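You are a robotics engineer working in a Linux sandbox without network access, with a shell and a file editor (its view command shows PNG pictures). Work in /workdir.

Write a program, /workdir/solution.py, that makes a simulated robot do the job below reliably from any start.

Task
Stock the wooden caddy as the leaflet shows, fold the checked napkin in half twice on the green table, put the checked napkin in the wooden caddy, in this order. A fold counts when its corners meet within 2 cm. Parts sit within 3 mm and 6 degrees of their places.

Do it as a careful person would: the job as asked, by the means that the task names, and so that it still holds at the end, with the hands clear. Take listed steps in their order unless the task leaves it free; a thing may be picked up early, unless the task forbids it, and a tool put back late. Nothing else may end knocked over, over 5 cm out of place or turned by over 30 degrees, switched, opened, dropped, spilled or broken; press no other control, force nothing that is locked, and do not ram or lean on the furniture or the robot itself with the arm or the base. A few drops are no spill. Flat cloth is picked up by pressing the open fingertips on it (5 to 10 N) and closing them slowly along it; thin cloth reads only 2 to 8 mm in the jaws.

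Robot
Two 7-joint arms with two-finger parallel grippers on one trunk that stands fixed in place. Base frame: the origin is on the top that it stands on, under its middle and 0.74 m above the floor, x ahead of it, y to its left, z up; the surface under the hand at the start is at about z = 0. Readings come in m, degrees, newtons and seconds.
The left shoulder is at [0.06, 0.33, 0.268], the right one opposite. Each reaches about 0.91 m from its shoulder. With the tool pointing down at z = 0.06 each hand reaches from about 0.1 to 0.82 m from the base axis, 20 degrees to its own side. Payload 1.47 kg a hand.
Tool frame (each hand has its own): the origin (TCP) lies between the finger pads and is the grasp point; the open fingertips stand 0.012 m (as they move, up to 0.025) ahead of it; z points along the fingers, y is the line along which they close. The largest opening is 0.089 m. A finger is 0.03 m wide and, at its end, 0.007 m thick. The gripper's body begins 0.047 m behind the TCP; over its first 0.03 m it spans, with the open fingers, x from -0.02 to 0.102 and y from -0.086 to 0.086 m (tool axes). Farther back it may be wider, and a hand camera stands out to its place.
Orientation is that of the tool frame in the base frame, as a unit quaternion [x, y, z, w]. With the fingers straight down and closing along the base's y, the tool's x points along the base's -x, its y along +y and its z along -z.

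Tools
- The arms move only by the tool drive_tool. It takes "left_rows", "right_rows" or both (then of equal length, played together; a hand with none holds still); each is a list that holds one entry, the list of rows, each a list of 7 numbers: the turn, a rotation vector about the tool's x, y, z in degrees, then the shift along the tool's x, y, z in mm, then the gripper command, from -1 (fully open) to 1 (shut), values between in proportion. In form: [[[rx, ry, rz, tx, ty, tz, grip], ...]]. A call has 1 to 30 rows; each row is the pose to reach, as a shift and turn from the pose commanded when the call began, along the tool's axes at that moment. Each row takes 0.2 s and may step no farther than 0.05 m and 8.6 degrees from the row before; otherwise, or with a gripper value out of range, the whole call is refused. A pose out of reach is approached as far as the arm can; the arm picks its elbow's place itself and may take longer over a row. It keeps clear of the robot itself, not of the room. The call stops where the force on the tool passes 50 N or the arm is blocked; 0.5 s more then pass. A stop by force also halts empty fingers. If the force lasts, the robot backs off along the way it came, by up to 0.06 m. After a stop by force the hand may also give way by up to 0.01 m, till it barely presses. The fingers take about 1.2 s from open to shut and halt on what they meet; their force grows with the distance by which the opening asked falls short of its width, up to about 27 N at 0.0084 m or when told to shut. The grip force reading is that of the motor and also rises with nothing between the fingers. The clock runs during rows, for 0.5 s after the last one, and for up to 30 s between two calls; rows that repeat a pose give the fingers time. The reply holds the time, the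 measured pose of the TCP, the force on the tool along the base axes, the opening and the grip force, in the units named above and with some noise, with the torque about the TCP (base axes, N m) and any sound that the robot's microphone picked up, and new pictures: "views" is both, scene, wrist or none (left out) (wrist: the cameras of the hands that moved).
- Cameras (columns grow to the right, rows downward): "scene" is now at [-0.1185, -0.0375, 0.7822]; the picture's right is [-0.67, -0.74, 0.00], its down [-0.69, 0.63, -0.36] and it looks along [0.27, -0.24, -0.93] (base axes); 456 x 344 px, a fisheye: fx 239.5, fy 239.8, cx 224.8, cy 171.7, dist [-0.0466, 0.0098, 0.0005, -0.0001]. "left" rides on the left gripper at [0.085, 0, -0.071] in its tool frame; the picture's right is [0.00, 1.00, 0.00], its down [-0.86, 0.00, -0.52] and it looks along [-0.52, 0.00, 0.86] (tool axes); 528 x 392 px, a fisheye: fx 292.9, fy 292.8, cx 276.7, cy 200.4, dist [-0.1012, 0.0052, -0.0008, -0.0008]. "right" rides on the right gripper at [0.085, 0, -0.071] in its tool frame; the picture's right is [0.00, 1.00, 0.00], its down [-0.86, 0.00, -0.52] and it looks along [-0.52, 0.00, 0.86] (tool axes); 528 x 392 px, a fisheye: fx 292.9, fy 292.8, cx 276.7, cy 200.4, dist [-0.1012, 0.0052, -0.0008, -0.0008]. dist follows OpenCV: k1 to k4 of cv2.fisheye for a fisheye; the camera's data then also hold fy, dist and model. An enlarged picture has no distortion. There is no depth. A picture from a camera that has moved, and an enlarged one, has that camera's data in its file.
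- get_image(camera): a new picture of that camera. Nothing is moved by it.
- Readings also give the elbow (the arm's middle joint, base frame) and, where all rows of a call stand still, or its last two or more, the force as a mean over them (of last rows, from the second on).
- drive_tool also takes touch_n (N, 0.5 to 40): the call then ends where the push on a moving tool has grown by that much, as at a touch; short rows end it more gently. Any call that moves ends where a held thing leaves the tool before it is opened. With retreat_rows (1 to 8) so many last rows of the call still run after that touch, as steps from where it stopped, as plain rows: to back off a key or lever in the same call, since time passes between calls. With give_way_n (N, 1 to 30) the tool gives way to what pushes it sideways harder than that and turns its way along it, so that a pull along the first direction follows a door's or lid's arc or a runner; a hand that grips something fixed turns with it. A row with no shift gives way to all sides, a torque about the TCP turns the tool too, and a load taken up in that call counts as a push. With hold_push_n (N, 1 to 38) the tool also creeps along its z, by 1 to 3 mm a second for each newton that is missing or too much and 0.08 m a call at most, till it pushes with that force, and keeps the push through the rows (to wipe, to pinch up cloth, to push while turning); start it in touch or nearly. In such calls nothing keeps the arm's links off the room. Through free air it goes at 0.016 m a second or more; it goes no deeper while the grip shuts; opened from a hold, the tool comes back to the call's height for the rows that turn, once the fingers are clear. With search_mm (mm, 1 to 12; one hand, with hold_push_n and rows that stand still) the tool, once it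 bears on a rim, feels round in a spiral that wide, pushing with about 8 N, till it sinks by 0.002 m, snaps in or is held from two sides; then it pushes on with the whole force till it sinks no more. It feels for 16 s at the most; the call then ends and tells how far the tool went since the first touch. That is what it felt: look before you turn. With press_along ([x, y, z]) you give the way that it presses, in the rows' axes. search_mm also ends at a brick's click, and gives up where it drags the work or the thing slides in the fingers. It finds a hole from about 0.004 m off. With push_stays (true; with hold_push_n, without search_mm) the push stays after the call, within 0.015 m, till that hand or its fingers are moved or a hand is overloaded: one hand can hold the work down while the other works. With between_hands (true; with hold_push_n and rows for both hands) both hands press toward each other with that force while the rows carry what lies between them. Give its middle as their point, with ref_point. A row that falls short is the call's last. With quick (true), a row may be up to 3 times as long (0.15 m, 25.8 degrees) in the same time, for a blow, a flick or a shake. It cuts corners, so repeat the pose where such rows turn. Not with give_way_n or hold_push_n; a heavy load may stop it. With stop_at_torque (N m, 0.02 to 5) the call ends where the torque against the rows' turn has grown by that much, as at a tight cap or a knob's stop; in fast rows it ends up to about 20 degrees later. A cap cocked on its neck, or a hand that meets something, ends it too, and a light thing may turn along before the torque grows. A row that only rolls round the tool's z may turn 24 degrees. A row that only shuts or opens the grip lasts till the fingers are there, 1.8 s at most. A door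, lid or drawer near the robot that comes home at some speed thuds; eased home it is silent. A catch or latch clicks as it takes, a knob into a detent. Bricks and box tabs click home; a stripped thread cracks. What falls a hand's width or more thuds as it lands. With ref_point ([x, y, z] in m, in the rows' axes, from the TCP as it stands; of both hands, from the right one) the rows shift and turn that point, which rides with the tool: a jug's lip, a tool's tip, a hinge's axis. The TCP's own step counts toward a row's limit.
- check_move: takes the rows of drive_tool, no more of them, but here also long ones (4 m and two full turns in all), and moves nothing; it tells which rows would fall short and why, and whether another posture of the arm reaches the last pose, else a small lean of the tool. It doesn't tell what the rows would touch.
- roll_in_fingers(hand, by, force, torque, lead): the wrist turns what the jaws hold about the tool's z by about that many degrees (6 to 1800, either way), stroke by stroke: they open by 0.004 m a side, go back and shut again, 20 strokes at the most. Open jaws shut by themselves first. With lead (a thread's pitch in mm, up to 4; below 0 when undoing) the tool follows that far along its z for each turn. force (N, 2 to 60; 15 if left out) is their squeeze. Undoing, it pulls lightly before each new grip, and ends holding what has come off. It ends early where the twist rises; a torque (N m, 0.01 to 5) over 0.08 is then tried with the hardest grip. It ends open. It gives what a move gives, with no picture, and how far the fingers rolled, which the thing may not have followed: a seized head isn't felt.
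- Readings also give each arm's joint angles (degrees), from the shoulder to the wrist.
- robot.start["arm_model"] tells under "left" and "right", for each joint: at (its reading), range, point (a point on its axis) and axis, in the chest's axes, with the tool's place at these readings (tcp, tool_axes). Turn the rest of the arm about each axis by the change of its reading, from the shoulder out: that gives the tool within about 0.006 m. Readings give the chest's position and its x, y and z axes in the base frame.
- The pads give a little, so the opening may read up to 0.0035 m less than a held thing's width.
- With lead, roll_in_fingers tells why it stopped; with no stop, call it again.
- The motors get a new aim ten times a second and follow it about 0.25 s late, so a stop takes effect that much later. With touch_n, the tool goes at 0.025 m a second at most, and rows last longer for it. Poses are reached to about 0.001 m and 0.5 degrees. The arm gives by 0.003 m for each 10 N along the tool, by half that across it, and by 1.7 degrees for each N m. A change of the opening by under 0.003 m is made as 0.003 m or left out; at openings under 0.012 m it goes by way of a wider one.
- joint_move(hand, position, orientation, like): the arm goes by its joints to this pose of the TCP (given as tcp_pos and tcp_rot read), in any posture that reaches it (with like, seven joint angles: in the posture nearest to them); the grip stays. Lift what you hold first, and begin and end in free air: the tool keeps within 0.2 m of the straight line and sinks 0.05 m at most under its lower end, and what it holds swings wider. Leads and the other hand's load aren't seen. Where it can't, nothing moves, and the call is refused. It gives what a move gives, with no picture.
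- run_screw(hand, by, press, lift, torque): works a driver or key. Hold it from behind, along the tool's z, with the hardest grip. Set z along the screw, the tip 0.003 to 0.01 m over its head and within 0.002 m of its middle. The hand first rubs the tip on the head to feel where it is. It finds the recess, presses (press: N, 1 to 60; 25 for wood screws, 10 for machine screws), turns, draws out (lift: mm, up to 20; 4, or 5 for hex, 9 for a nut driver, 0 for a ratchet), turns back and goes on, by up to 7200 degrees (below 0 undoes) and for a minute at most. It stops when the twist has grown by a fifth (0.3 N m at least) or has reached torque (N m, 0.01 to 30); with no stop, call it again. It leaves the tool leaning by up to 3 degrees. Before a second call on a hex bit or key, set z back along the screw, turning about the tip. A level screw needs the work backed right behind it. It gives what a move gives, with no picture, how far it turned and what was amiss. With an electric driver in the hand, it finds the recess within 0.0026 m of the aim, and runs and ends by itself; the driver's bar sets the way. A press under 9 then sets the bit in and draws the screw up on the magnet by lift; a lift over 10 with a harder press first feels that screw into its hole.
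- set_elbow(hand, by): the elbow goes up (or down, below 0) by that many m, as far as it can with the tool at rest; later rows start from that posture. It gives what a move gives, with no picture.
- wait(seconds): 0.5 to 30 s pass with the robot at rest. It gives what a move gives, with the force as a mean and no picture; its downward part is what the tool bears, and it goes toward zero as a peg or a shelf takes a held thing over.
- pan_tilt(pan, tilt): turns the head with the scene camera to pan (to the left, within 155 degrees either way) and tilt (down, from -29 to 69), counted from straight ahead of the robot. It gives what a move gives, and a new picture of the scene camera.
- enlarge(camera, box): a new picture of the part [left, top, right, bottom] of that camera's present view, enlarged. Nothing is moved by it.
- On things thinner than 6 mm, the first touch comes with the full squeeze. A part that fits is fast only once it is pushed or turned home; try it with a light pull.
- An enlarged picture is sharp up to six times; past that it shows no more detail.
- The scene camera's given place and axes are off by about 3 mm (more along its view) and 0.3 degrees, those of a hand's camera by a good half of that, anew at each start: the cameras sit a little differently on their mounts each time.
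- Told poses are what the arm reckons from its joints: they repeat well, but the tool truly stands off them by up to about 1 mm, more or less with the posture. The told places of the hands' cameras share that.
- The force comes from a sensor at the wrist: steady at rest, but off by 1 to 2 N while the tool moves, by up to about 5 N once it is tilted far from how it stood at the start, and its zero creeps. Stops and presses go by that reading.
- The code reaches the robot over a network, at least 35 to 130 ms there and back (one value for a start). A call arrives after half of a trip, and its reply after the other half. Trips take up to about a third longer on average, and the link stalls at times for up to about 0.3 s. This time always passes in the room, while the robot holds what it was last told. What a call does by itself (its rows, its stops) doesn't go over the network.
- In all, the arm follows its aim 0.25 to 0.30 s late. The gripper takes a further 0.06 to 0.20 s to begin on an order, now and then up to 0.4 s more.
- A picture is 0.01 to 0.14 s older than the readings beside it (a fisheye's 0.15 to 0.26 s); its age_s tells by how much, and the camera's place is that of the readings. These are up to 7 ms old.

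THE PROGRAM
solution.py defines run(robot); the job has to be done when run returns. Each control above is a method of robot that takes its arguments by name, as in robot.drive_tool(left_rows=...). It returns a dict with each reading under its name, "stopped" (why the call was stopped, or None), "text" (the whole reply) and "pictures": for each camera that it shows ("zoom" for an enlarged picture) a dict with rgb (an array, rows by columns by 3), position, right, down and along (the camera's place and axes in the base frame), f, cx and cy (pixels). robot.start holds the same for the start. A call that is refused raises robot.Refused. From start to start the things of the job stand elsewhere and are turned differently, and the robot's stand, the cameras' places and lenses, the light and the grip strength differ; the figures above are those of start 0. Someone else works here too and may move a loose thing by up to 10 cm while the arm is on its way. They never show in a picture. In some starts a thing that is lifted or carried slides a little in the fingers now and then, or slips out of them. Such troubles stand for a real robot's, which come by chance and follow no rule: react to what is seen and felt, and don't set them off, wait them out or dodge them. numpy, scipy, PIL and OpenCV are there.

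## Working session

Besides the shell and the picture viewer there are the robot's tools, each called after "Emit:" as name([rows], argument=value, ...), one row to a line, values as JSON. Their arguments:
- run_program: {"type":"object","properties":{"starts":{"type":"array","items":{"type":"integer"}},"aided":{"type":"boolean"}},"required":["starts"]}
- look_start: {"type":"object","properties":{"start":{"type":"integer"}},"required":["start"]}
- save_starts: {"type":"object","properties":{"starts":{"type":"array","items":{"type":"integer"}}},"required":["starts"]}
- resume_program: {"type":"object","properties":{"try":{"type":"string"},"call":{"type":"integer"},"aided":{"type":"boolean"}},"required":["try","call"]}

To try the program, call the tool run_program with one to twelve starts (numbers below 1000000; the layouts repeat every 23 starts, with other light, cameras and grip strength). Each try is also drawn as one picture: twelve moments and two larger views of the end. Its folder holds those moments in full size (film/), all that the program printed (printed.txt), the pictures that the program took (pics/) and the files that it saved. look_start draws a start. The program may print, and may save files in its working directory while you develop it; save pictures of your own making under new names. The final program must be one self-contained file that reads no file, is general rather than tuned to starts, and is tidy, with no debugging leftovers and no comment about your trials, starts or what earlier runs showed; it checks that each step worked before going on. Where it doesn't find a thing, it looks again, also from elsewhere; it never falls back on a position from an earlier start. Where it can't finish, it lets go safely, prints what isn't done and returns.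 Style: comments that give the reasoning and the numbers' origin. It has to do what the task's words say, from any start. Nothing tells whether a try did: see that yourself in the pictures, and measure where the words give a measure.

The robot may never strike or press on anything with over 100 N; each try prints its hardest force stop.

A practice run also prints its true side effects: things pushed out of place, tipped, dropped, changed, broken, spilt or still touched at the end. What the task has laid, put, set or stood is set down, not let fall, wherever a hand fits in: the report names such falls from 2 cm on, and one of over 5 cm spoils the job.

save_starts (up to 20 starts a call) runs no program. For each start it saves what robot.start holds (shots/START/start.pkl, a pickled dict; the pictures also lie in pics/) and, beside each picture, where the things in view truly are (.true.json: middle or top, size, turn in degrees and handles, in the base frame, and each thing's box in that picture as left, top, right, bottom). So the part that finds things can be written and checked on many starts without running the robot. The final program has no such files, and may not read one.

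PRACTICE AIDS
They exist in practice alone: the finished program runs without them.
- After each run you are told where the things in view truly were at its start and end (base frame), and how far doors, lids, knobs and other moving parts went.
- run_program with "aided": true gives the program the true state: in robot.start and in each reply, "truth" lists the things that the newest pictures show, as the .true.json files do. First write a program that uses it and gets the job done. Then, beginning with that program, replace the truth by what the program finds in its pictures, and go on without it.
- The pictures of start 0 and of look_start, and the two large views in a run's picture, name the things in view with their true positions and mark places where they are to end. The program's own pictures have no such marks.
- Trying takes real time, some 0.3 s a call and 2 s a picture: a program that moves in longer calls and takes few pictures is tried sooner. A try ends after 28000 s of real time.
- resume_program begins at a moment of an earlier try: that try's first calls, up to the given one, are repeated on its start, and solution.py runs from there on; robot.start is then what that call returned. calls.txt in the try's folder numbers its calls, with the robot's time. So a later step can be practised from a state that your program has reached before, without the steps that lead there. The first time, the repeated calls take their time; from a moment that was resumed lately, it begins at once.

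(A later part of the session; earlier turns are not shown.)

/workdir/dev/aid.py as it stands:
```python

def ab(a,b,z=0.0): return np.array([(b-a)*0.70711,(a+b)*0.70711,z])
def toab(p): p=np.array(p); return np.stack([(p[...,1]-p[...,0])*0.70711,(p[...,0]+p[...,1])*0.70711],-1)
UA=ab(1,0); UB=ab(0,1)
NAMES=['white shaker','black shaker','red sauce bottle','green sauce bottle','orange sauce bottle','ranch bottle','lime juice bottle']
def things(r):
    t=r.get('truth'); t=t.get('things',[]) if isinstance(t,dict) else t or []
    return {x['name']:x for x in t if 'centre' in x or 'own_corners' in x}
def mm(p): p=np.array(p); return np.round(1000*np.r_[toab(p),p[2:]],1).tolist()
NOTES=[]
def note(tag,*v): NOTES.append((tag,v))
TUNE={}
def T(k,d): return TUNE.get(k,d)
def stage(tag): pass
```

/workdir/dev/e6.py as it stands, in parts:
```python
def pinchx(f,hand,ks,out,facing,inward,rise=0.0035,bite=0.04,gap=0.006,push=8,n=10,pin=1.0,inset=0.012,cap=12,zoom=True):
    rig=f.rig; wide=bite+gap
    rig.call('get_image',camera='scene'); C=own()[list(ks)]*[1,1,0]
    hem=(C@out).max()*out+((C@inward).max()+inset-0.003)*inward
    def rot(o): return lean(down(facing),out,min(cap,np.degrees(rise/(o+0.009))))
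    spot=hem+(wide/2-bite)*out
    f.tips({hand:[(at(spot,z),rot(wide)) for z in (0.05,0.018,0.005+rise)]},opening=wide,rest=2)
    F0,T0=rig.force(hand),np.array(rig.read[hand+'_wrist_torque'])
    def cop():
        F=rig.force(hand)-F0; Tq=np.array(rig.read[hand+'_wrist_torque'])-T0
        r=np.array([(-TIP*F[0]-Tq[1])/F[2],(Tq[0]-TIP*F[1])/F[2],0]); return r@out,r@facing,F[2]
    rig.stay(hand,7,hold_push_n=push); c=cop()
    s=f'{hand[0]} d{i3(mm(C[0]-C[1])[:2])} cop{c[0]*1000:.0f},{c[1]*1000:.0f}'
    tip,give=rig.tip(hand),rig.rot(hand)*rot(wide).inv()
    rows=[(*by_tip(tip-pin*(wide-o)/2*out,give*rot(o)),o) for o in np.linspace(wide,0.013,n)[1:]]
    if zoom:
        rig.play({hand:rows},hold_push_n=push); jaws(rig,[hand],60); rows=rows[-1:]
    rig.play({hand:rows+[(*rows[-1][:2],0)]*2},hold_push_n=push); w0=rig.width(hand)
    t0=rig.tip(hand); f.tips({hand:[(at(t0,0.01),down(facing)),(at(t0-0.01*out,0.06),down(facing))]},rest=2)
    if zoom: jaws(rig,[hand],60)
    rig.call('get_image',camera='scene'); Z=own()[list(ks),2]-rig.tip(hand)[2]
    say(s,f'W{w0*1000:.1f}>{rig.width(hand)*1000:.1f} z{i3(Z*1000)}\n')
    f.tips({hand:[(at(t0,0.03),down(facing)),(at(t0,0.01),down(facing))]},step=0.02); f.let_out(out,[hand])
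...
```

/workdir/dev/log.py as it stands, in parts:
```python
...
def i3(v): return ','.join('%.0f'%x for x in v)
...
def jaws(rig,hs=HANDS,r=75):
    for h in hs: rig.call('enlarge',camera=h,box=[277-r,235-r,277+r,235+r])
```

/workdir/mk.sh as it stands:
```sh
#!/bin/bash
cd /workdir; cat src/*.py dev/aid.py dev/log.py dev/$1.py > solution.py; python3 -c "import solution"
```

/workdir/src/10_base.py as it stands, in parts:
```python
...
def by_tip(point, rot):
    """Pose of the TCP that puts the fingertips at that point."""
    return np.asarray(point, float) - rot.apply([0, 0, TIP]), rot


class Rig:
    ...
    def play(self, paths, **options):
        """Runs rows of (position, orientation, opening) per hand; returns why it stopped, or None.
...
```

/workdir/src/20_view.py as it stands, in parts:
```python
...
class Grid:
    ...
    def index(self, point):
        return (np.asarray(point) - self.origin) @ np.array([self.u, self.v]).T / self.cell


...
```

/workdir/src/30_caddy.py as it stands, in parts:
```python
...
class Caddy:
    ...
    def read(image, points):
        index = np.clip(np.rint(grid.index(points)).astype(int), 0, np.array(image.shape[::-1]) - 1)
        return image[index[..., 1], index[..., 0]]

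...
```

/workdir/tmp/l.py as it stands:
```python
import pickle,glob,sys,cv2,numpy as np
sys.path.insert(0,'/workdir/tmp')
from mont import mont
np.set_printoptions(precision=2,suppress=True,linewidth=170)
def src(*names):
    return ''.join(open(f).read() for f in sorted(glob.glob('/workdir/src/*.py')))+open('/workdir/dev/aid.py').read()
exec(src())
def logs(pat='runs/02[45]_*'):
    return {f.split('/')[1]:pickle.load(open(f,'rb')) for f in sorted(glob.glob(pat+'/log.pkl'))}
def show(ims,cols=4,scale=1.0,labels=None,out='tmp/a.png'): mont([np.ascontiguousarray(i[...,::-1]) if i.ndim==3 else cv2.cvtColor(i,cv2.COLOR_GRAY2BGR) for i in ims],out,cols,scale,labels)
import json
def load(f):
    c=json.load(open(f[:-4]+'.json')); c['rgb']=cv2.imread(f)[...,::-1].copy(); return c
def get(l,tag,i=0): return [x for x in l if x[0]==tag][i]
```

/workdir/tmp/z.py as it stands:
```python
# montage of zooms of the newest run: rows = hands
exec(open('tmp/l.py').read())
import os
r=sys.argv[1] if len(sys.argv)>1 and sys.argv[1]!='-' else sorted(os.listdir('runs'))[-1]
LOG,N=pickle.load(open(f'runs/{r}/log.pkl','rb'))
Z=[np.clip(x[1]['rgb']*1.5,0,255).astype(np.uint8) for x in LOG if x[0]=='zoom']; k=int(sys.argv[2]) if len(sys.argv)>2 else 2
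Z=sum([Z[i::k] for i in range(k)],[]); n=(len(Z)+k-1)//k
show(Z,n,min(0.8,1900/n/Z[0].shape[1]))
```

Emit:
resume_program(try="runs/036_start44", call=76, aided=true)

```text
start 44: the program ran to its end; ended at 305 s after 130 calls; force stops 0; side effects: none; picture: runs/040_start44/film.png
truly, at the start (base frame, m): white shaker middle [0.717, -0.297, 0.048], turned 135.0 degrees; black shaker middle [0.674, -0.419, 0.048], turned 135.0 degrees; red sauce bottle middle [0.552, -0.462, 0.055], turned 135.0 degrees; green sauce bottle middle [0.729, -0.364, 0.055], turned 135.0 degrees; orange sauce bottle middle [0.607, -0.407, 0.055], turned 135.0 degrees; ranch bottle middle [0.662, -0.352, 0.055], turned 135.0 degrees; lime juice bottle middle [0.619, -0.474, 0.055], turned 135.0 degrees; checked napkin middle [0.194, 0.027, 0.014], its own corners [[0.247, 0.031, 0.001], [0.231, -0.056, 0.004], [0.12, -0.092, 0.001], [0.168, 0.155, 0.001]], 35% lying open; green table top [0.214, -0.26, 0.0], turned 135.0 degrees; wooden caddy top [0.508, -0.227, 0.006], turned 135.0 degrees; table caddy leaflet middle [0.334, -0.637, 0.133], turned 153.0 degrees; wooden caddy middle [0.486, -0.249, 0.015], turned 135.0 degrees; bottle board middle [0.654, -0.4, 0.004], turned 135.0 degrees
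truly, at the end (base frame, m): red sauce bottle middle [0.552, -0.462, 0.055], turned 135.0 degrees; orange sauce bottle middle [0.607, -0.407, 0.055], turned 135.0 degrees; lime juice bottle middle [0.619, -0.474, 0.055], turned 135.0 degrees; checked napkin middle [0.318, 0.041, 0.003], its own corners [[0.157, 0.037, 0.001], [0.449, -0.081, 0.001], [0.436, -0.082, 0.001], [0.164, 0.029, 0.004]], 47% lying open; green table top [0.214, -0.26, 0.0], turned 135.0 degrees; wooden caddy top [0.508, -0.227, 0.006], turned 135.0 degrees; wooden caddy middle [0.486, -0.249, 0.015], turned 135.0 degrees; bottle board middle [0.654, -0.4, 0.004], turned 135.0 degrees
 r d4,6 cop25,-10 W2.1>2.1 z0,-56
 l d-8,1 cop23,1 W10.5>2.4 z3,-57
 {'rise': 0.002} r d0,4 cop-1,-0 W3.8>3.5 z6,-1
 l d-12,5 cop7,-5 W2.8>2.4 z27,-2
 {'rise': 0.005} r d-4,0 cop24,-5 W3.8>3.8 z2,-1
 l d-14,-18 cop32,-2 W3.2>3.2 z4,2
 {'bite': 0.05} r d-1,-1 cop31,19 W10.5>10.5 z11,-54
 STOP stopped in row 8 (left hand): the held thing left the tool; the comman l d-14,-16 cop30,-3 W17.5>2.8 z2,6
 {'bite': 0.05, 'push': 5} r d6,22 cop32,2 W4.6>2.8 z12,-1
 l d-14,-7 cop30,8 W3.2>3.2 z4,6
 {'bite': 0.05, 'inset': 0.02} r d8,12 cop40,12 W2.4>2.4 z-1,-55
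 l d-25,-11 cop28,8 W3.5>3.2 z1,5
```

```bash
cd /workdir && python3 tmp/z.py - 2
```

```text
(no output)
```

View /workdir/tmp/a.png

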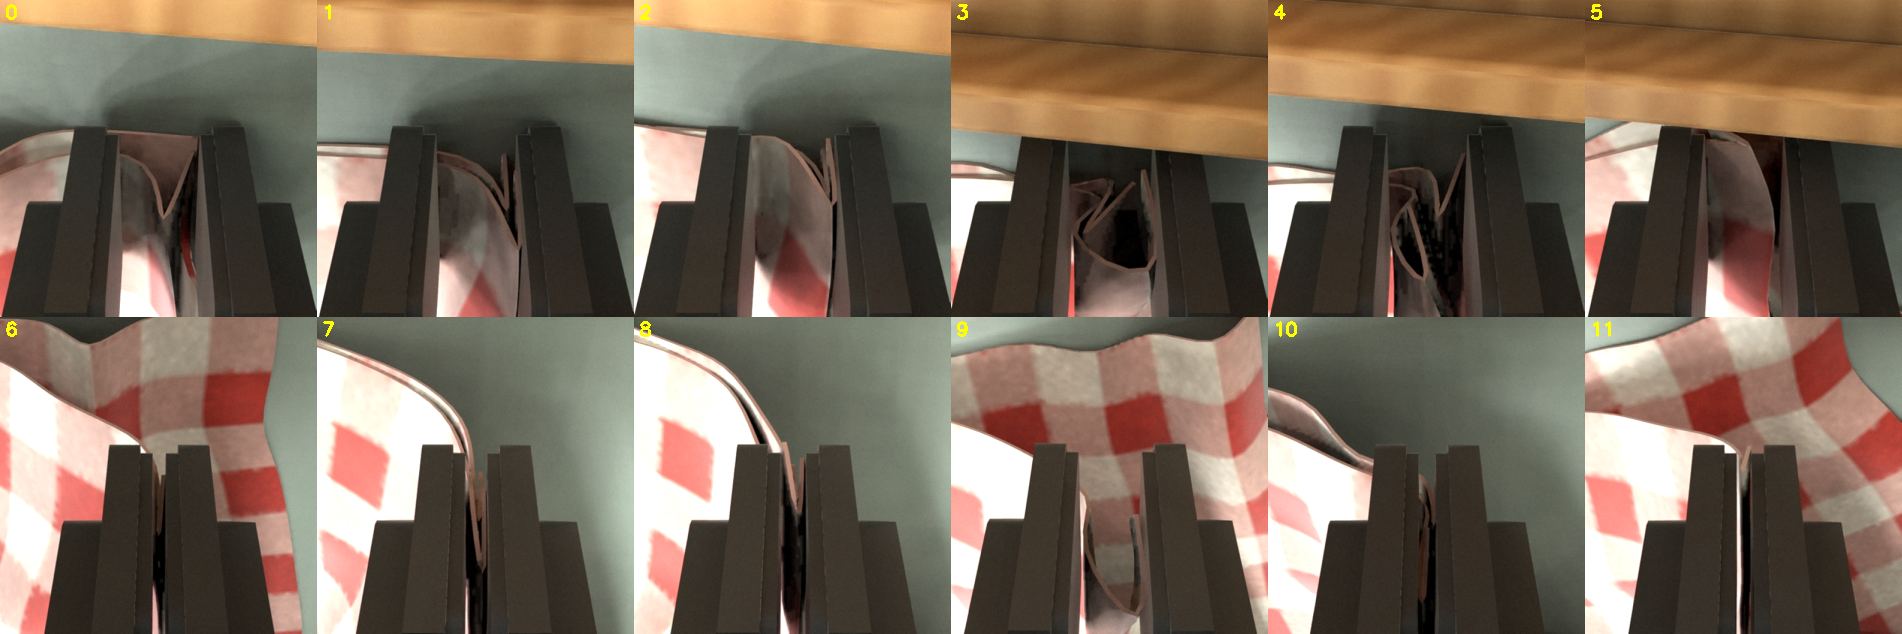

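```bash
cd /workdir && python3 - <<'E'
s=open('dev/e6.py').read()
s=s.replace("rise=0.0035,bite","rise=0.0025,aim=0.008,bite")
s=s.replace("""    s=f'{hand[0]} d{i3(mm(C[0]-C[1])[:2])} cop{c[0]*1000:.0f},{c[1]*1000:.0f}'
    tip,give=rig.tip(hand),rig.rot(hand)*rot(wide).inv()
""","""    s=f'{hand[0]} d{i3(mm(C[0]-C[1])[:2])} cop{c[0]*1000:.0f},{c[1]*1000:.0f}'
    for _ in range(4):
        if abs(c[0]-aim)<0.005: break
        rise-=0.06*(c[0]-aim)
        rig.play({hand:[(*by_tip(rig.tip(hand),rot(wide)),wide)]*4},hold_push_n=push); c=cop(); s+=f' {rise*1000:.1f}:{c[0]*1000:.0f}'
    tip,give=rig.tip(hand),rig.rot(hand)*rot(wide).inv()
""")
s=s.replace("jaws(rig,[hand],60); rows=rows[-1:]","jaws(rig,[hand],60); rows=rows[-1:]; s+=f' end{cop()[0]*1000:.0f}'")
s=s[:s.index('VAR=')]+"VAR=[{},{},{'aim':0.0},{'aim':0.0},{'aim':0.015},{'aim':-0.008}]\n"
open('dev/e6.py','w').write(s)
E
./mk.sh e6
```

```text
(no output)
```

Emit:
resume_program(try="runs/036_start44", call=76, aided=true)

```text
start 44: the program ran to its end; ended at 337 s after 161 calls; force stops 1, the hardest at 50 N; side effects: none; picture: runs/041_start44/film.png
truly, at the start (base frame, m): white shaker middle [0.717, -0.297, 0.048], turned 135.0 degrees; black shaker middle [0.674, -0.419, 0.048], turned 135.0 degrees; red sauce bottle middle [0.552, -0.462, 0.055], turned 135.0 degrees; green sauce bottle middle [0.729, -0.364, 0.055], turned 135.0 degrees; orange sauce bottle middle [0.607, -0.407, 0.055], turned 135.0 degrees; ranch bottle middle [0.662, -0.352, 0.055], turned 135.0 degrees; lime juice bottle middle [0.619, -0.474, 0.055], turned 135.0 degrees; checked napkin middle [0.194, 0.027, 0.014], its own corners [[0.247, 0.031, 0.001], [0.231, -0.056, 0.004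], [0.12, -0.092, 0.001], [0.168, 0.155, 0.001]], 35% lying open; green table top [0.214, -0.26, 0.0], turned 135.0 degrees; wooden caddy top [0.508, -0.227, 0.006], turned 135.0 degrees; table caddy leaflet middle [0.334, -0.637, 0.133], turned 153.0 degrees; wooden caddy middle [0.486, -0.249, 0.015], turned 135.0 degrees; bottle board middle [0.654, -0.4, 0.004], turned 135.0 degrees
truly, at the end (base frame, m): red sauce bottle middle [0.552, -0.462, 0.055], turned 135.0 degrees; checked napkin middle [0.294, 0.019, 0.003], its own corners [[0.154, 0.059, 0.001], [0.402, -0.121, 0.001], [0.403, -0.118, 0.004], [0.151, 0.052, 0.001]], 48% lying open; green table top [0.214, -0.26, 0.0], turned 135.0 degrees; wooden caddy top [0.508, -0.227, 0.006], turned 135.0 degrees; wooden caddy middle [0.486, -0.249, 0.015], turned 135.0 degrees; bottle board middle [0.654, -0.4, 0.004], turned 135.0 degrees
 r d4,6 cop18,-4 1.9:14 1.5:8 end-8 W2.1>2.1 z1,-5
 l d3,6 cop18,-4 1.9:-10 3.0:17 2.4:1 2.8:12 W4.6>3.8 z1,1
  r d-20,13 cop16,-10 2.0:14 1.6:-0 2.1:13 end-0 W10.1>10.1 z26,-56
 l d4,-7 cop18,-2 1.9:6 W6.6>3.5 z3,5
 {'aim': 0.0} r d-6,1 cop31,-4 0.6:-3 end-7 W4.6>3.8 z4,-2
 l d3,-1 cop10,6 1.9:-10 2.5:-11 3.2:20 2.0:6 W3.8>3.8 z1,-0
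 {'aim': 0.0} r d-6,3 cop30,4 0.7:-4 end-7 W4.6>4.6 z5,-1
 l d1,-2 cop18,-8 1.4:-11 2.1:0 W3.8>3.8 z1,-0
 {'aim': 0.015} r d1,-2 cop28,-12 1.7:27 1.0:29 0.1:27 -0.6:46 end50 W0.0>0.0 z-41,-46
 STOP stopped in row 2 (right hand): the held thing left the tool; the comma l d-1,-5 cop8,-10 2.9:17 W6.6>3.2 z-1,0
 {'aim': -0.008} STOP stopped in row 4 (right hand): the force on the tool passed its limit  STOP stopped in row 9 (right hand): the held thing left the tool; the comma STOP stopped in row 4 (right hand): the held thing left the tool; the comma r d1,-4 cop29,-17 0.3:34 -2.2:-40 -0.3:-17 0.3:-0 end-120 W0.0>0.0 z-47,-53
 STOP stopped in row 2 (right hand): the held thing left the tool; the comma l d3,-4 cop8,4 1.6:8 0.6:-29 1.9:0 1.4:2 W4.6>4.6 z-1,-1
```

```bash
cd /workdir && python3 tmp/z.py - 2
```

```text
(no output)
```

View /workdir/tmp/a.png

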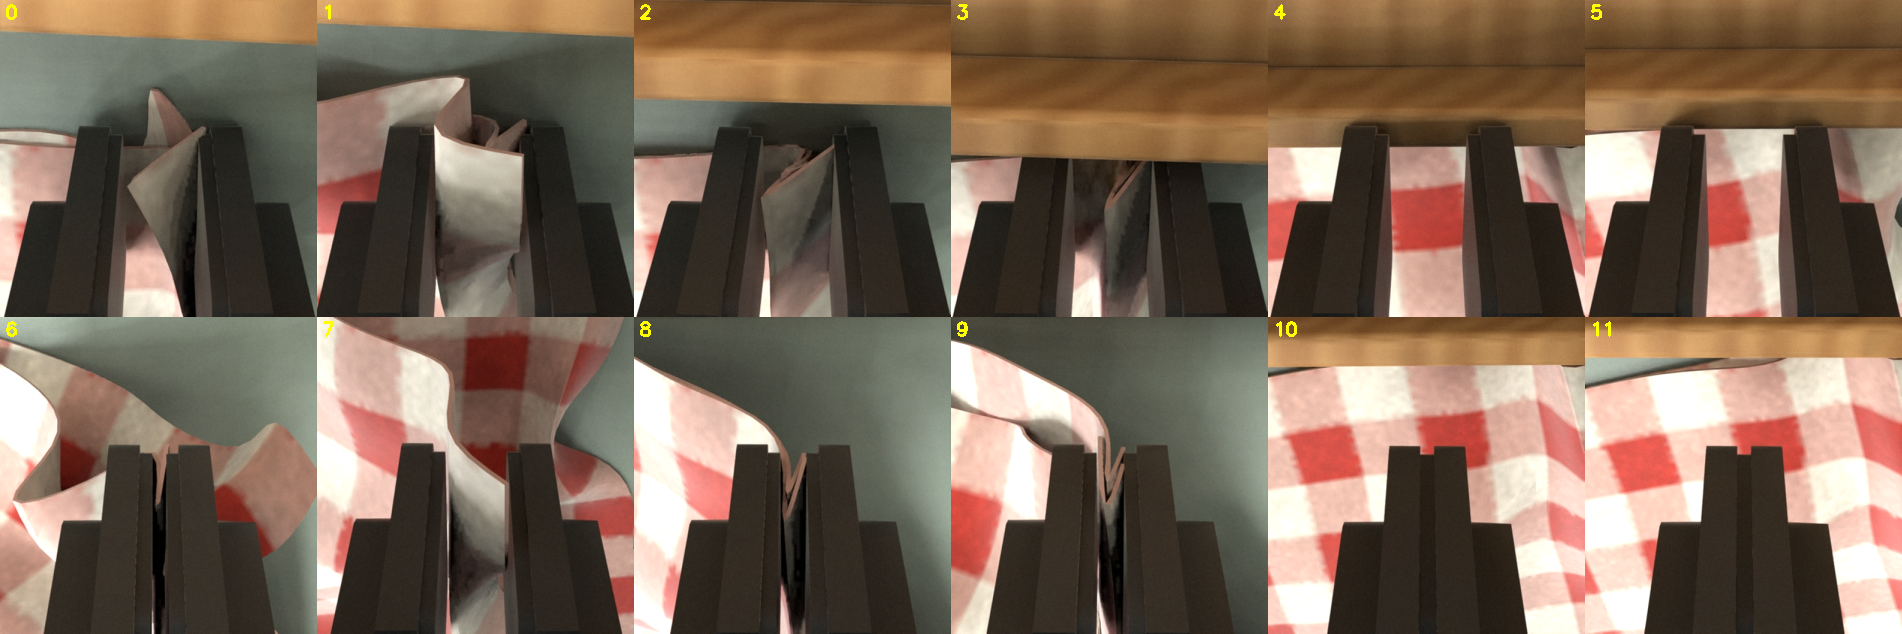

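```bash
cd /workdir; ls; ls src dev tmp runs | head -150; cat mk.sh; cat src/10_base.py
```

```text
dev
mk.sh
pics
runs
shots
solution.py
src
start0
tmp
dev:
aid.py
e1.py
e2.py
e3.py
e4.py
e5.py
e6.py
e7.py
lib0.py
log.py
old70.txt
x.py

runs:
003_start4
004_start0
005_start0
006_start0
007_start0
008_start0
008_start1
008_start2
008_start3
009_start0
009_start1
009_start2
009_start3
009_start4
009_start5
010_start0
010_start1
010_start2
010_start3
011_start0
012_start0
013_start0
014_start0
015_start0
015_start1
015_start2
015_start3
016_start0
017_start0
017_start1
018_start0
018_start1
019_start0
019_start1
020_start1
021_start1
022_start0
022_start1
022_start2
022_start3
023_start0
023_start24
023_start25
023_start26
023_start27
023_start28
024_start29
024_start30
025_start31
025_start32
025_start33
025_start34
025_start35
025_start36
025_start37
025_start38
025_start39
025_start40
025_start41
025_start42
026_start31
026_start36
026_start38
026_start40
027_start31
027_start36
027_start43
027_start44
027_start45
027_start46
028_start31
028_start44
029_start31
029_start44
030_start31
031_start31
032_start31
033_start31
034_start31
035_start31
036_start44
037_start44
038_start47
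038_start48
039_start44
040_start44
041_start44

src:
10_base.py
20_view.py
30_caddy.py
40_bottles.py
50_stock.py
60_cloth.py
70_fold.py

tmp:
a.png
b.png
c.png
el.py
h.py
j.py
k.py
l.py
mont.py
mounts.pkl
o.py
s.py
t1.py
t2.py
t3.py
t4.py
t5.py
tab.py
u.py
v.sh
x.py
z.py
#!/bin/bash
cd /workdir; cat src/*.py dev/aid.py dev/log.py dev/$1.py > solution.py; python3 -c "import solution"
from itertools import chain

import cv2
import numpy as np
from scipy.optimize import least_squares
from scipy.spatial.transform import Rotation as Rot

# ---------------------------------------------------------------------------
# The robot (figures from its data sheet unless said otherwise)
# ---------------------------------------------------------------------------
HANDS = ("left", "right")
SIDE = {"left": 1, "right": -1}
SHOULDER = {"left": np.array([0.06, 0.33, 0.0]), "right": np.array([0.06, -0.33, 0.0])}
UP = np.array([0.0, 0.0, 1.0])
FULL_OPEN = 0.089
TIP = 0.025            # nearly shut fingertips stand this far ahead of the TCP
ROW_TURN = 7.5         # degrees a row, under the limit of 8.6


class Trouble(Exception):
    """A step can't be finished; the text says what is wrong."""


def unit(v):
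    v = np.asarray(v, float)
    return v / np.linalg.norm(v, axis=-1, keepdims=True)


def at(p, z=0.0):
    """The point p, set to the height z."""
    return np.array([p[0], p[1], z], float)


def way(degrees):
    """Level unit vector with that heading."""
    return np.array([np.cos(np.radians(degrees)), np.sin(np.radians(degrees)), 0.0])


def heading(v):
    return np.degrees(np.arctan2(v[1], v[0]))


def wrap(degrees):
    return (degrees + 180) % 360 - 180


def left_of(v):
    return np.cross(UP, v)


def apart(p, q):
    """Level distance."""
    return float(np.hypot(p[0] - q[0], p[1] - q[1]))


def down(facing):
    """Fingers straight down; the hand's camera stands behind them and looks along `facing`."""
    return Rot.from_euler("z", heading(facing), degrees=True) * Rot.from_euler("y", 180, degrees=True)


def lean(rot, toward, degrees):
    """That orientation with the hand's body leaning toward a level direction."""
    return Rot.from_rotvec(left_of(unit(toward)) * np.radians(degrees)) * rot


def by_tip(point, rot):
    """Pose of the TCP that puts the fingertips at that point."""
    return np.asarray(point, float) - rot.apply([0, 0, TIP]), rot


class Rig:
    """Moves the arms through poses given in the base frame and keeps the newest readings."""

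    def __init__(self, robot):
        self.robot = robot
        self.read = dict(robot.start)
        self.opening = {hand: FULL_OPEN for hand in HANDS}     # as last commanded

    def call(self, tool, **arguments):
        reply = getattr(self.robot, tool)(**arguments)
        self.read.update(reply)
        return reply

    def pos(self, hand):
        return np.array(self.read[hand + "_tcp_pos"])

    def rot(self, hand):
        return Rot.from_quat(self.read[hand + "_tcp_rot"])

    def tip(self, hand):
        return self.pos(hand) + self.rot(hand).apply([0, 0, TIP])

    def facing(self, hand):
        return unit(at(self.rot(hand).apply([-1, 0, 0])))

    def width(self, hand):
        return self.read[hand + "_gripper_width"]

    def force(self, hand):
        return np.array(self.read[hand + "_force"])

    def play(self, paths, **options):
        """Runs rows of (position, orientation, opening) per hand; returns why it stopped, or None.

        Rows count from the commanded pose. Taking the measured pose for it makes
        each call take out the following error that the one before left."""
        count = max(map(len, paths.values()))
        base = {hand: (self.pos(hand), self.rot(hand)) for hand in paths}
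        for first in range(0, count, 30):
            rows = {}
            for hand, path in paths.items():
                part = (path + path[-1:] * (count - len(path)))[first:first + 30]
                origin, back = base[hand][0], base[hand][1].inv()
                rows[hand + "_rows"] = [[np.r_[(back * rot).as_rotvec(degrees=True), 1000 * back.apply(pos - origin),
                                               1 - 2 * opening / FULL_OPEN].tolist() for pos, rot, opening in part]]
                base[hand], self.opening[hand] = part[-1][:2], part[-1][2]
            stopped = self.call("drive_tool", views="none", **rows, **options)["stopped"]
            if stopped:
                return stopped
        return None

    def move(self, routes, step=0.04, opening=None, rest=0, **options):
        """Takes the hands in step along straight lines through their lists of (position, orientation)."""
        paths = {hand: [] for hand in routes}
        now = {hand: (self.pos(hand), self.rot(hand)) for hand in routes}
        for goals in zip(*routes.values()):
            legs = {hand: (pos - now[hand][0], (now[hand][1].inv() * rot).as_rotvec())
                    for hand, (pos, rot) in zip(routes, goals)}
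            count = max(int(max(np.linalg.norm(shift) / step, np.degrees(np.linalg.norm(turn)) / ROW_TURN)) + 1
                        for shift, turn in legs.values())
            for hand, (shift, turn) in legs.items():
                paths[hand] += [(now[hand][0] + shift * part, now[hand][1] * Rot.from_rotvec(turn * part),
                                 self.opening[hand] if opening is None else opening)
                                for part in np.arange(1, count + 1) / count]
            now = dict(zip(routes, goals))
        return self.play({hand: path + path[-1:] * rest for hand, path in paths.items()}, **options)

    def go(self, hand, pos, rot=None, **options):
        return self.move({hand: [(pos, self.rot(hand) if rot is None else rot)]}, **options)

    def shift(self, hands, by, **options):
        return self.move({hand: [(self.pos(hand) + by, self.rot(hand))] for hand in hands}, **options)

    def stay(self, hand, rows=1, opening=None, **options):
        opening = self.opening[hand] if opening is None else opening
        return self.play({hand: [(self.pos(hand), self.rot(hand), opening)] * rows}, **options)

    @staticmethod
    def wrist_angle(hand, pos, facing):
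        """The last joint's angle with the tool down and the elbow straight above the arm's line."""
        return wrap(SIDE[hand] * (heading(facing) - heading(pos - SHOULDER[hand]) - 180))

    def swing(self, hand, pos, facing, aside=0):
        """A move by the joints into the elbow-up posture, which unwinds the wrist if need be.

        Straight moves let the elbow drift, at last into a joint's end. `aside` turns it outward, in degrees."""
        like = [aside - SIDE[hand] * heading(pos - SHOULDER[hand]), 10, -aside, 110, 0, 60,
                self.wrist_angle(hand, pos, facing)]
        return self.call("joint_move", hand=hand, position=pos.tolist(), like=[float(a) for a in like],
                         orientation=down(facing).as_quat().tolist())["stopped"]
```

```bash
cd /workdir; cat src/70_fold.py
```

```text
class ClothHands:
    """The ways in which the hands take hold of cloth, carry it and let it go.

    While both hold it, they face along `side`, the way from the right hand to the left."""

    BITE = 0.04            # cloth gathered in a pinch; much less springs out from between the pads
    LET_OUT = 0.033        # how far beyond the fingertips the hem lies once that pleat is let out
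    INSET = 0.012          # of a pinch from the corner: nearly half a finger's width
    AWAY = {"left": 14, "right": 5}
    NARROW = 0.013         # the fingers make smaller openings only by way of wider ones

    def __init__(self, place):
        self.place, self.rig = place, place.rig

    def tips(self, routes, **options):
        return self.rig.move({hand: [by_tip(*pose) for pose in route] for hand, route in routes.items()}, **options)

    def look_at(self, hand, spot, facing):
        """A view from nearly straight above the spot."""
        self.tips({hand: [(at(spot, 0.07) + 0.01 * facing, down(facing))]}, rest=2)
        return self.place.look(hand)

    def pinch(self, hand, hem, out, facing, layers):
        """Gathers all the layers at a hem, and lifts them just off the table.

        The outer finger starts on the bare table and sweeps the cloth against the inner
        one. That stands higher by the cloth's thickness, so the hand leans to load both."""
        rig, wide, rise = self.rig, self.BITE + 0.006, {1: 0.001, 2: 0.0035, 4: 0.005}[layers]

        def rot(opening):
            return lean(down(facing), out, min(12, np.degrees(rise / (opening + 0.009))))

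        spot = hem + (wide / 2 - self.BITE) * out
        self.tips({hand: [(at(spot, z), rot(wide)) for z in (0.06, 0.018, 0.005 + rise)]}, opening=wide)
        rig.stay(hand, 7, hold_push_n=8)
        tip, give = rig.tip(hand), rig.rot(hand) * rot(wide).inv()
        rows = [(*by_tip(tip - (wide - opening) / 2 * out, give * rot(opening)), opening)
                for opening in np.linspace(wide, self.NARROW, 10)[1:]]
        rig.play({hand: rows + [(*rows[-1][:2], 0)] * 2}, hold_push_n=8)
        self.tips({hand: [(at(rig.tip(hand), 0.01), down(facing))]})
        view = self.place.look(hand)
        left = (view.sample(hem - 0.008 * out + level_shifts(0.004, 5), shades(view)) > 1).mean()
        note('pinch', hand, rig.width(hand), left)

    def rub(self, hand, spot, facing, push, by=None):
        """Presses the fingertips on the cloth and, if told to, drags its top layer by that much."""
        rig = self.rig
        self.tips({hand: [(at(spot, z), down(facing)) for z in (0.05, 0.02, 0.008)]}, opening=self.NARROW)
        rig.stay(hand, 7, hold_push_n=push)
        if by is not None:
            rig.shift([hand], by, step=0.008, hold_push_n=push)
        rig.shift([hand], 0.05 * UP)

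    def carry(self, route, **options):
        """Takes the held hem through (middle, height, side). Close together, the hands lean apart."""
        close = self.width < 0.2
        self.tips({hand: [(at(middle + SIDE[hand] * self.width / 2 * side, z + 0.015 * close * np.radians(self.AWAY[hand])),
                           lean(down(-side if close else side), SIDE[hand] * side, close * self.AWAY[hand]))
                          for middle, z, side in route] for hand in HANDS}, **{"step": 0.025, **options})

    def let_out(self, lead, hands=HANDS):
        """Opens with the inner fingers standing still, which lets the pleats out the way they came."""
        rig = self.rig
        rig.play({hand: [(rig.pos(hand) + opening / 2 * lead, rig.rot(hand), opening)
                         for opening in [*np.linspace(self.NARROW, 0.05, 5), 0.05, 0.05]] for hand in hands})
        rig.shift(hands, 0.06 * UP)

    def pinch_pair(self, ends, out, layers):
        """Both hands take a short side with those ends; that leaves their bodies little room.

        The left hand goes first, and then leans away from the right one's camera."""
        rig = self.rig
        side = unit(ends["left"] - ends["right"])
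        rig.move({hand: [(at(rig.pos(hand), 0.17), rig.rot(hand))] for hand in HANDS}, opening=self.BITE + 0.006)
        rig.swing("right", at(ends["right"] - 0.05 * side, 0.2), -side)
        rig.swing("left", at(ends["left"] + 0.06 * side, 0.2), -side)
        for hand in HANDS:
            view = self.look_at(hand, ends[hand], -side)
            inward = -SIDE[hand] * side
            corner = measure_corner(view, at(ends[hand], 0.001 * layers), inward if left_of(inward) @ out < 0 else -out,
                                    0.025, 2, 12, stripes=PLAIN)
            note('end', hand, corner.point, corner.misfit, mm(corner.point - ends[hand]))
            self.pinch(hand, corner.point + self.INSET * inward, out, -side, layers)
            if hand == "left":
                self.tips({hand: [(rig.tip(hand) + 0.003 * UP, lean(down(-side), side, 18))]})
        self.width = apart(rig.tip("left"), rig.tip("right"))
        note('width', self.width)
        return at(rig.tip("left") + rig.tip("right")) / 2, unit(at(rig.tip("left") - rig.tip("right")))


class Folder(ClothHands):
    """Spreads the napkin, folds it twice and lays it in the caddy's tray."""

    DROP = NAPKIN - ClothHands.LET_OUT      # how far it hangs from the fingertips

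    def find_napkin(self):
        """An enlarged view of the napkin from the head, its outline there, and the whole view."""
        place = self.place
        place.park()
        for pose in place.HEAD_POSES:
            whole = place.look_with_head(*pose)
            outline = napkin_outline(whole, Grid([0.35, 0, 0.005], (0.55, 0.8), 0.003))
            if outline is not None:
                pixels = whole.pixels(outline)
                box = np.clip([pixels.min(0) - 20, pixels.max(0) + 20], 0, whole.tone.shape[1::-1]).astype(int)
                view = View(self.rig.call("enlarge", camera="scene", box=box.ravel().tolist())["pictures"]["zoom"])
                return view, outline, whole
        raise Trouble("I can't find the napkin")

    def choose_corners(self, view, outline):
        """Two flat corners {hand: corner} at the ends of one hem, with the cloth beyond that hem."""
        middle = (outline.min(0) + outline.max(0)) / 2
        corners = search_corners(view, at(middle, 0.002), np.ptp(outline, axis=0).max() * 0.7, range(0, 360, 6), 2, 0.002)
        note('corners', [(mm(c.point)[:2], round(heading(c.first)), c.stripes, round(float(c.misfit), 2)) for c in corners[:4]])
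        pairs = [(left.misfit + right.misfit, left, right) for left in corners for right in corners
                 if left.stripes == (right.stripes[1], 1 - right.stripes[0])
                 and left.point[1] - right.point[1] > 0.15
                 and abs(self.rig.wrist_angle("left", left.point, -left.first)) < 165
                 and abs(self.rig.wrist_angle("right", right.point, right.second)) < 165]
        return dict(zip(HANDS, min(pairs, key=lambda pair: pair[0])[1:])) if pairs else None

    @staticmethod
    def hems(hand, corner):
        """Directions from a corner that the hand is to take: along the hem to be held, and along the side."""
        return (corner.first, corner.second)[::SIDE[hand]]

    def flatten(self, hand, corner):
        """Measures the corner from close by, and draws it out till no pleat lies within the bite."""
        for _ in range(3):
            along, side = self.hems(hand, corner)
            facing = -SIDE[hand] * along
            view = self.look_at(hand, corner.point, facing)
            corner = measure_corner(view, corner.point, corner.first, 0.02, 2, stripes=[corner.stripes])
            wider = measure_corner(view, corner.point, corner.first, 0.003, 4, 4, stripes=[corner.stripes])
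            note('corner', hand, corner.point, corner.misfit, wider.point, wider.misfit)
            if corner.misfit > 0.5:
                return None
            if wider.misfit < 0.45:
                return wider
            side = self.hems(hand, corner)[1]
            self.rub(hand, corner.inside(CHECK), facing, 3, -0.04 * side)
            corner.point = corner.point - 0.04 * side
        return corner

    def stretch(self, side):
        """Draws the held hem taut, to about 1 N; returns the distance between the hands."""
        rig = self.rig

        def pull():
            return (rig.force("right") - rig.force("left")) @ side / 2

        slack = pull()
        while pull() - slack < 0.75 and apart(rig.pos("left"), rig.pos("right")) < NAPKIN + 0.01:
            rig.move({hand: [(rig.pos(hand) + 0.004 * SIDE[hand] * side, rig.rot(hand))] for hand in HANDS})
        return apart(rig.pos("left"), rig.pos("right")) - 0.002 * (pull() - slack)    # the arms give 2 mm a newton

    def sweep(self, base, way_points, **options):
        self.carry([(base + far * self.out, z, self.side) for far, z in way_points], **options)

    def comb(self, brink):
        """Hangs the cloth beyond the table's edge and draws it in over it, which brushes out folds."""
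        self.sweep(brink, [(0.025, self.DROP + 0.045), (0.025, self.DROP - 0.065), (-0.045, self.DROP - 0.08),
                           (-0.175, 0.145), (max(-0.285, 0.09 - brink @ self.out), 0.10)])

    def fold_over(self, hem, lead, side, layers):
        """The cloth trails on the table to about `hem`: brings the held hem over onto that one, which lies toward `lead`."""
        self.carry([(hem - 0.17 * lead, 0.125, side)], rest=2)
        free = {}
        for hand in HANDS:
            inward = -SIDE[hand] * side
            guess = at(hem - (self.width / 2 + self.INSET) * inward, 0.001 + 0.001 * layers)
            free[hand] = measure_corner(self.place.look(hand), guess, inward if left_of(inward) @ lead < 0 else -lead, 0.03)
            note('free', hand, free[hand].point, free[hand].misfit, free[hand].stripes, mm(free[hand].point - guess))
        stage('laid')
        side = unit(free["left"].point - free["right"].point)
        lead = unit(lead - (lead @ side) * side)
        hem = (free["left"].point + free["right"].point) / 2
        self.carry([(hem - (self.LET_OUT + short) * lead, z, side)
                    for short, z in ((0.07, 0.09), (0.025, 0.045), (0.003, 0.02), (0, 0.008 + 0.002 * layers))], step=0.02)
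        self.let_out(lead)
        return free, side, lead

    def fold_once(self):
        rig, place = self.rig, self.place
        view, outline, whole = self.find_napkin()
        edge, self.out = table_edge(whole, outline.mean(0))
        self.side = side = left_of(self.out)
        self.brink = (edge @ self.out) * self.out
        corners = self.choose_corners(view, outline)
        for hand in HANDS[::-1]:
            rig.swing(hand, at(corners[hand].point + 0.1 * unit(at(corners[hand].point - SHOULDER[hand] + [0.2, 0, 0])), 0.17),
                      -SIDE[hand] * self.hems(hand, corners[hand])[0], 30 * (hand == "right"))
            corners[hand] = self.flatten(hand, corners[hand])
        for hand in HANDS:
            along, inward = self.hems(hand, corners[hand])
            self.pinch(hand, corners[hand].point + self.INSET * along, -inward, -SIDE[hand] * along, 1)
            rig.shift([hand], 0.012 * UP)
        # the place of the fold
        self.free_from = (place.caddy.tray @ side) + TRAY_SIZE[0] / 2 + 0.01 + 0.027
        brink = self.brink + (self.free_from + NAPKIN / 2) * side
        start = {hand: (rig.tip(hand), heading(rig.facing(hand))) for hand in HANDS}
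        self.tips({hand: [(at(tip + part * (brink + 0.14 * SIDE[hand] * side - 0.075 * self.out - tip), z),
                           down(way(turn + min(1, 1.6 * part) * wrap(heading(side) - turn))))
                          for part, z in ((0.15, 0.12), (0.35, 0.25), (1, 0.36))]
                   for hand, (tip, turn) in start.items()}, step=0.03)
        self.width = self.stretch(side)
        note('width', self.width)
        self.comb(brink)
        self.sweep(brink, [(-0.27, 0.25), (-0.28, self.DROP + 0.02), (-0.25, self.DROP - 0.005), (-0.15, self.DROP - 0.04),
                           (-0.04, 0.17), (0.065, 0.10)])
        free, side, lead = self.fold_over(brink - 0.19 * self.out, -self.out, side, 1)
        stage('fold1')
        for hand in HANDS:
            self.rub(hand, free[hand].inside(0.02), side, 10)
        tops = {}
        for hand in HANDS:
            stripes = corners[hand].stripes
            tops[hand] = measure_corner(self.look_at(hand, free[hand].point, side), at(free[hand].point, 0.003), free[hand].first, 0.015, 4, 8, stripes=[stripes], rim=0)
            note('top', hand, tops[hand].point, tops[hand].misfit)
        stage('pressed1')
        self.corner, self.lead = at(free["right"].point + tops["right"].point) / 2, lead

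    def fold_twice(self):
        rig = self.rig
        ends = {"right": self.corner, "left": self.corner - NAPKIN / 2 * self.lead}
        lead = left_of(self.lead) * np.sign(left_of(self.lead) @ -self.side)
        self.rub("right", ends["left"] + 0.025 * self.lead - 0.018 * lead, self.side, 10)
        middle, side = self.pinch_pair(ends, lead, 2)
        self.carry([(middle - far * lead, z, side) for far, z in
                    ((0.015, 0.08), (0.06, 0.22), (0.03, self.DROP + 0.02), (-0.02, self.DROP + 0.02), (0.01, self.DROP - 0.005), (0.11, self.DROP - 0.04),
                     (0.2, 0.17), (0.285, 0.10))])
        free, side, lead = self.fold_over(middle - 0.03 * lead, lead, side, 2)
        stage('fold2')
        self.tips({"left": [(at(rig.tip("left") + 0.12 * side, 0.15), down(-side))]})
        self.rub("right", free["right"].inside(0.02), -side, 10)
        stage('pressed2')
        self.corner, self.lead = at(free["right"].point), lead

    def stow(self):
        rig, caddy = self.rig, self.place.caddy
        lead, facing = -self.lead, left_of(self.lead) * np.sign(left_of(self.lead) @ -self.out)
        rig.go("left", self.place.PARK["left"] + [-0.05, 0.12, 0])
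        hem = at(self.corner + 0.16 * lead - 0.08 * facing, 0.005)
        hem = hem_near(self.look_at("right", hem, facing), hem, lead)
        self.pinch("right", hem, lead, facing, 4)
        here = at(rig.tip("right"))
        drop = NAPKIN / 2 - self.LET_OUT
        tray = at(caddy.tray)
        wall, out = TRAY_SIZE[1] / 2, caddy.front
        self.tips({"right": [(at(here - far * lead, z), down(facing)) for far, z in ((0.02, 0.07), (0.06, drop + 0.01), (0.06, drop + 0.06))]
                   + [(at(tray + (wall + far) * out, z), lean(down(-caddy.along), out, tilt)) for far, z, tilt in
                      ((0.035, drop + 0.06, 0), (0.035, drop + 0.01, 0), (-0.055, drop - 0.035, 3), (-0.105, 0.06, 8), (-0.025 - drop, 0.022, 10))]}, step=0.02)
        self.let_out(-out, ["right"])
        self.place.park()
        stage('tray')
```

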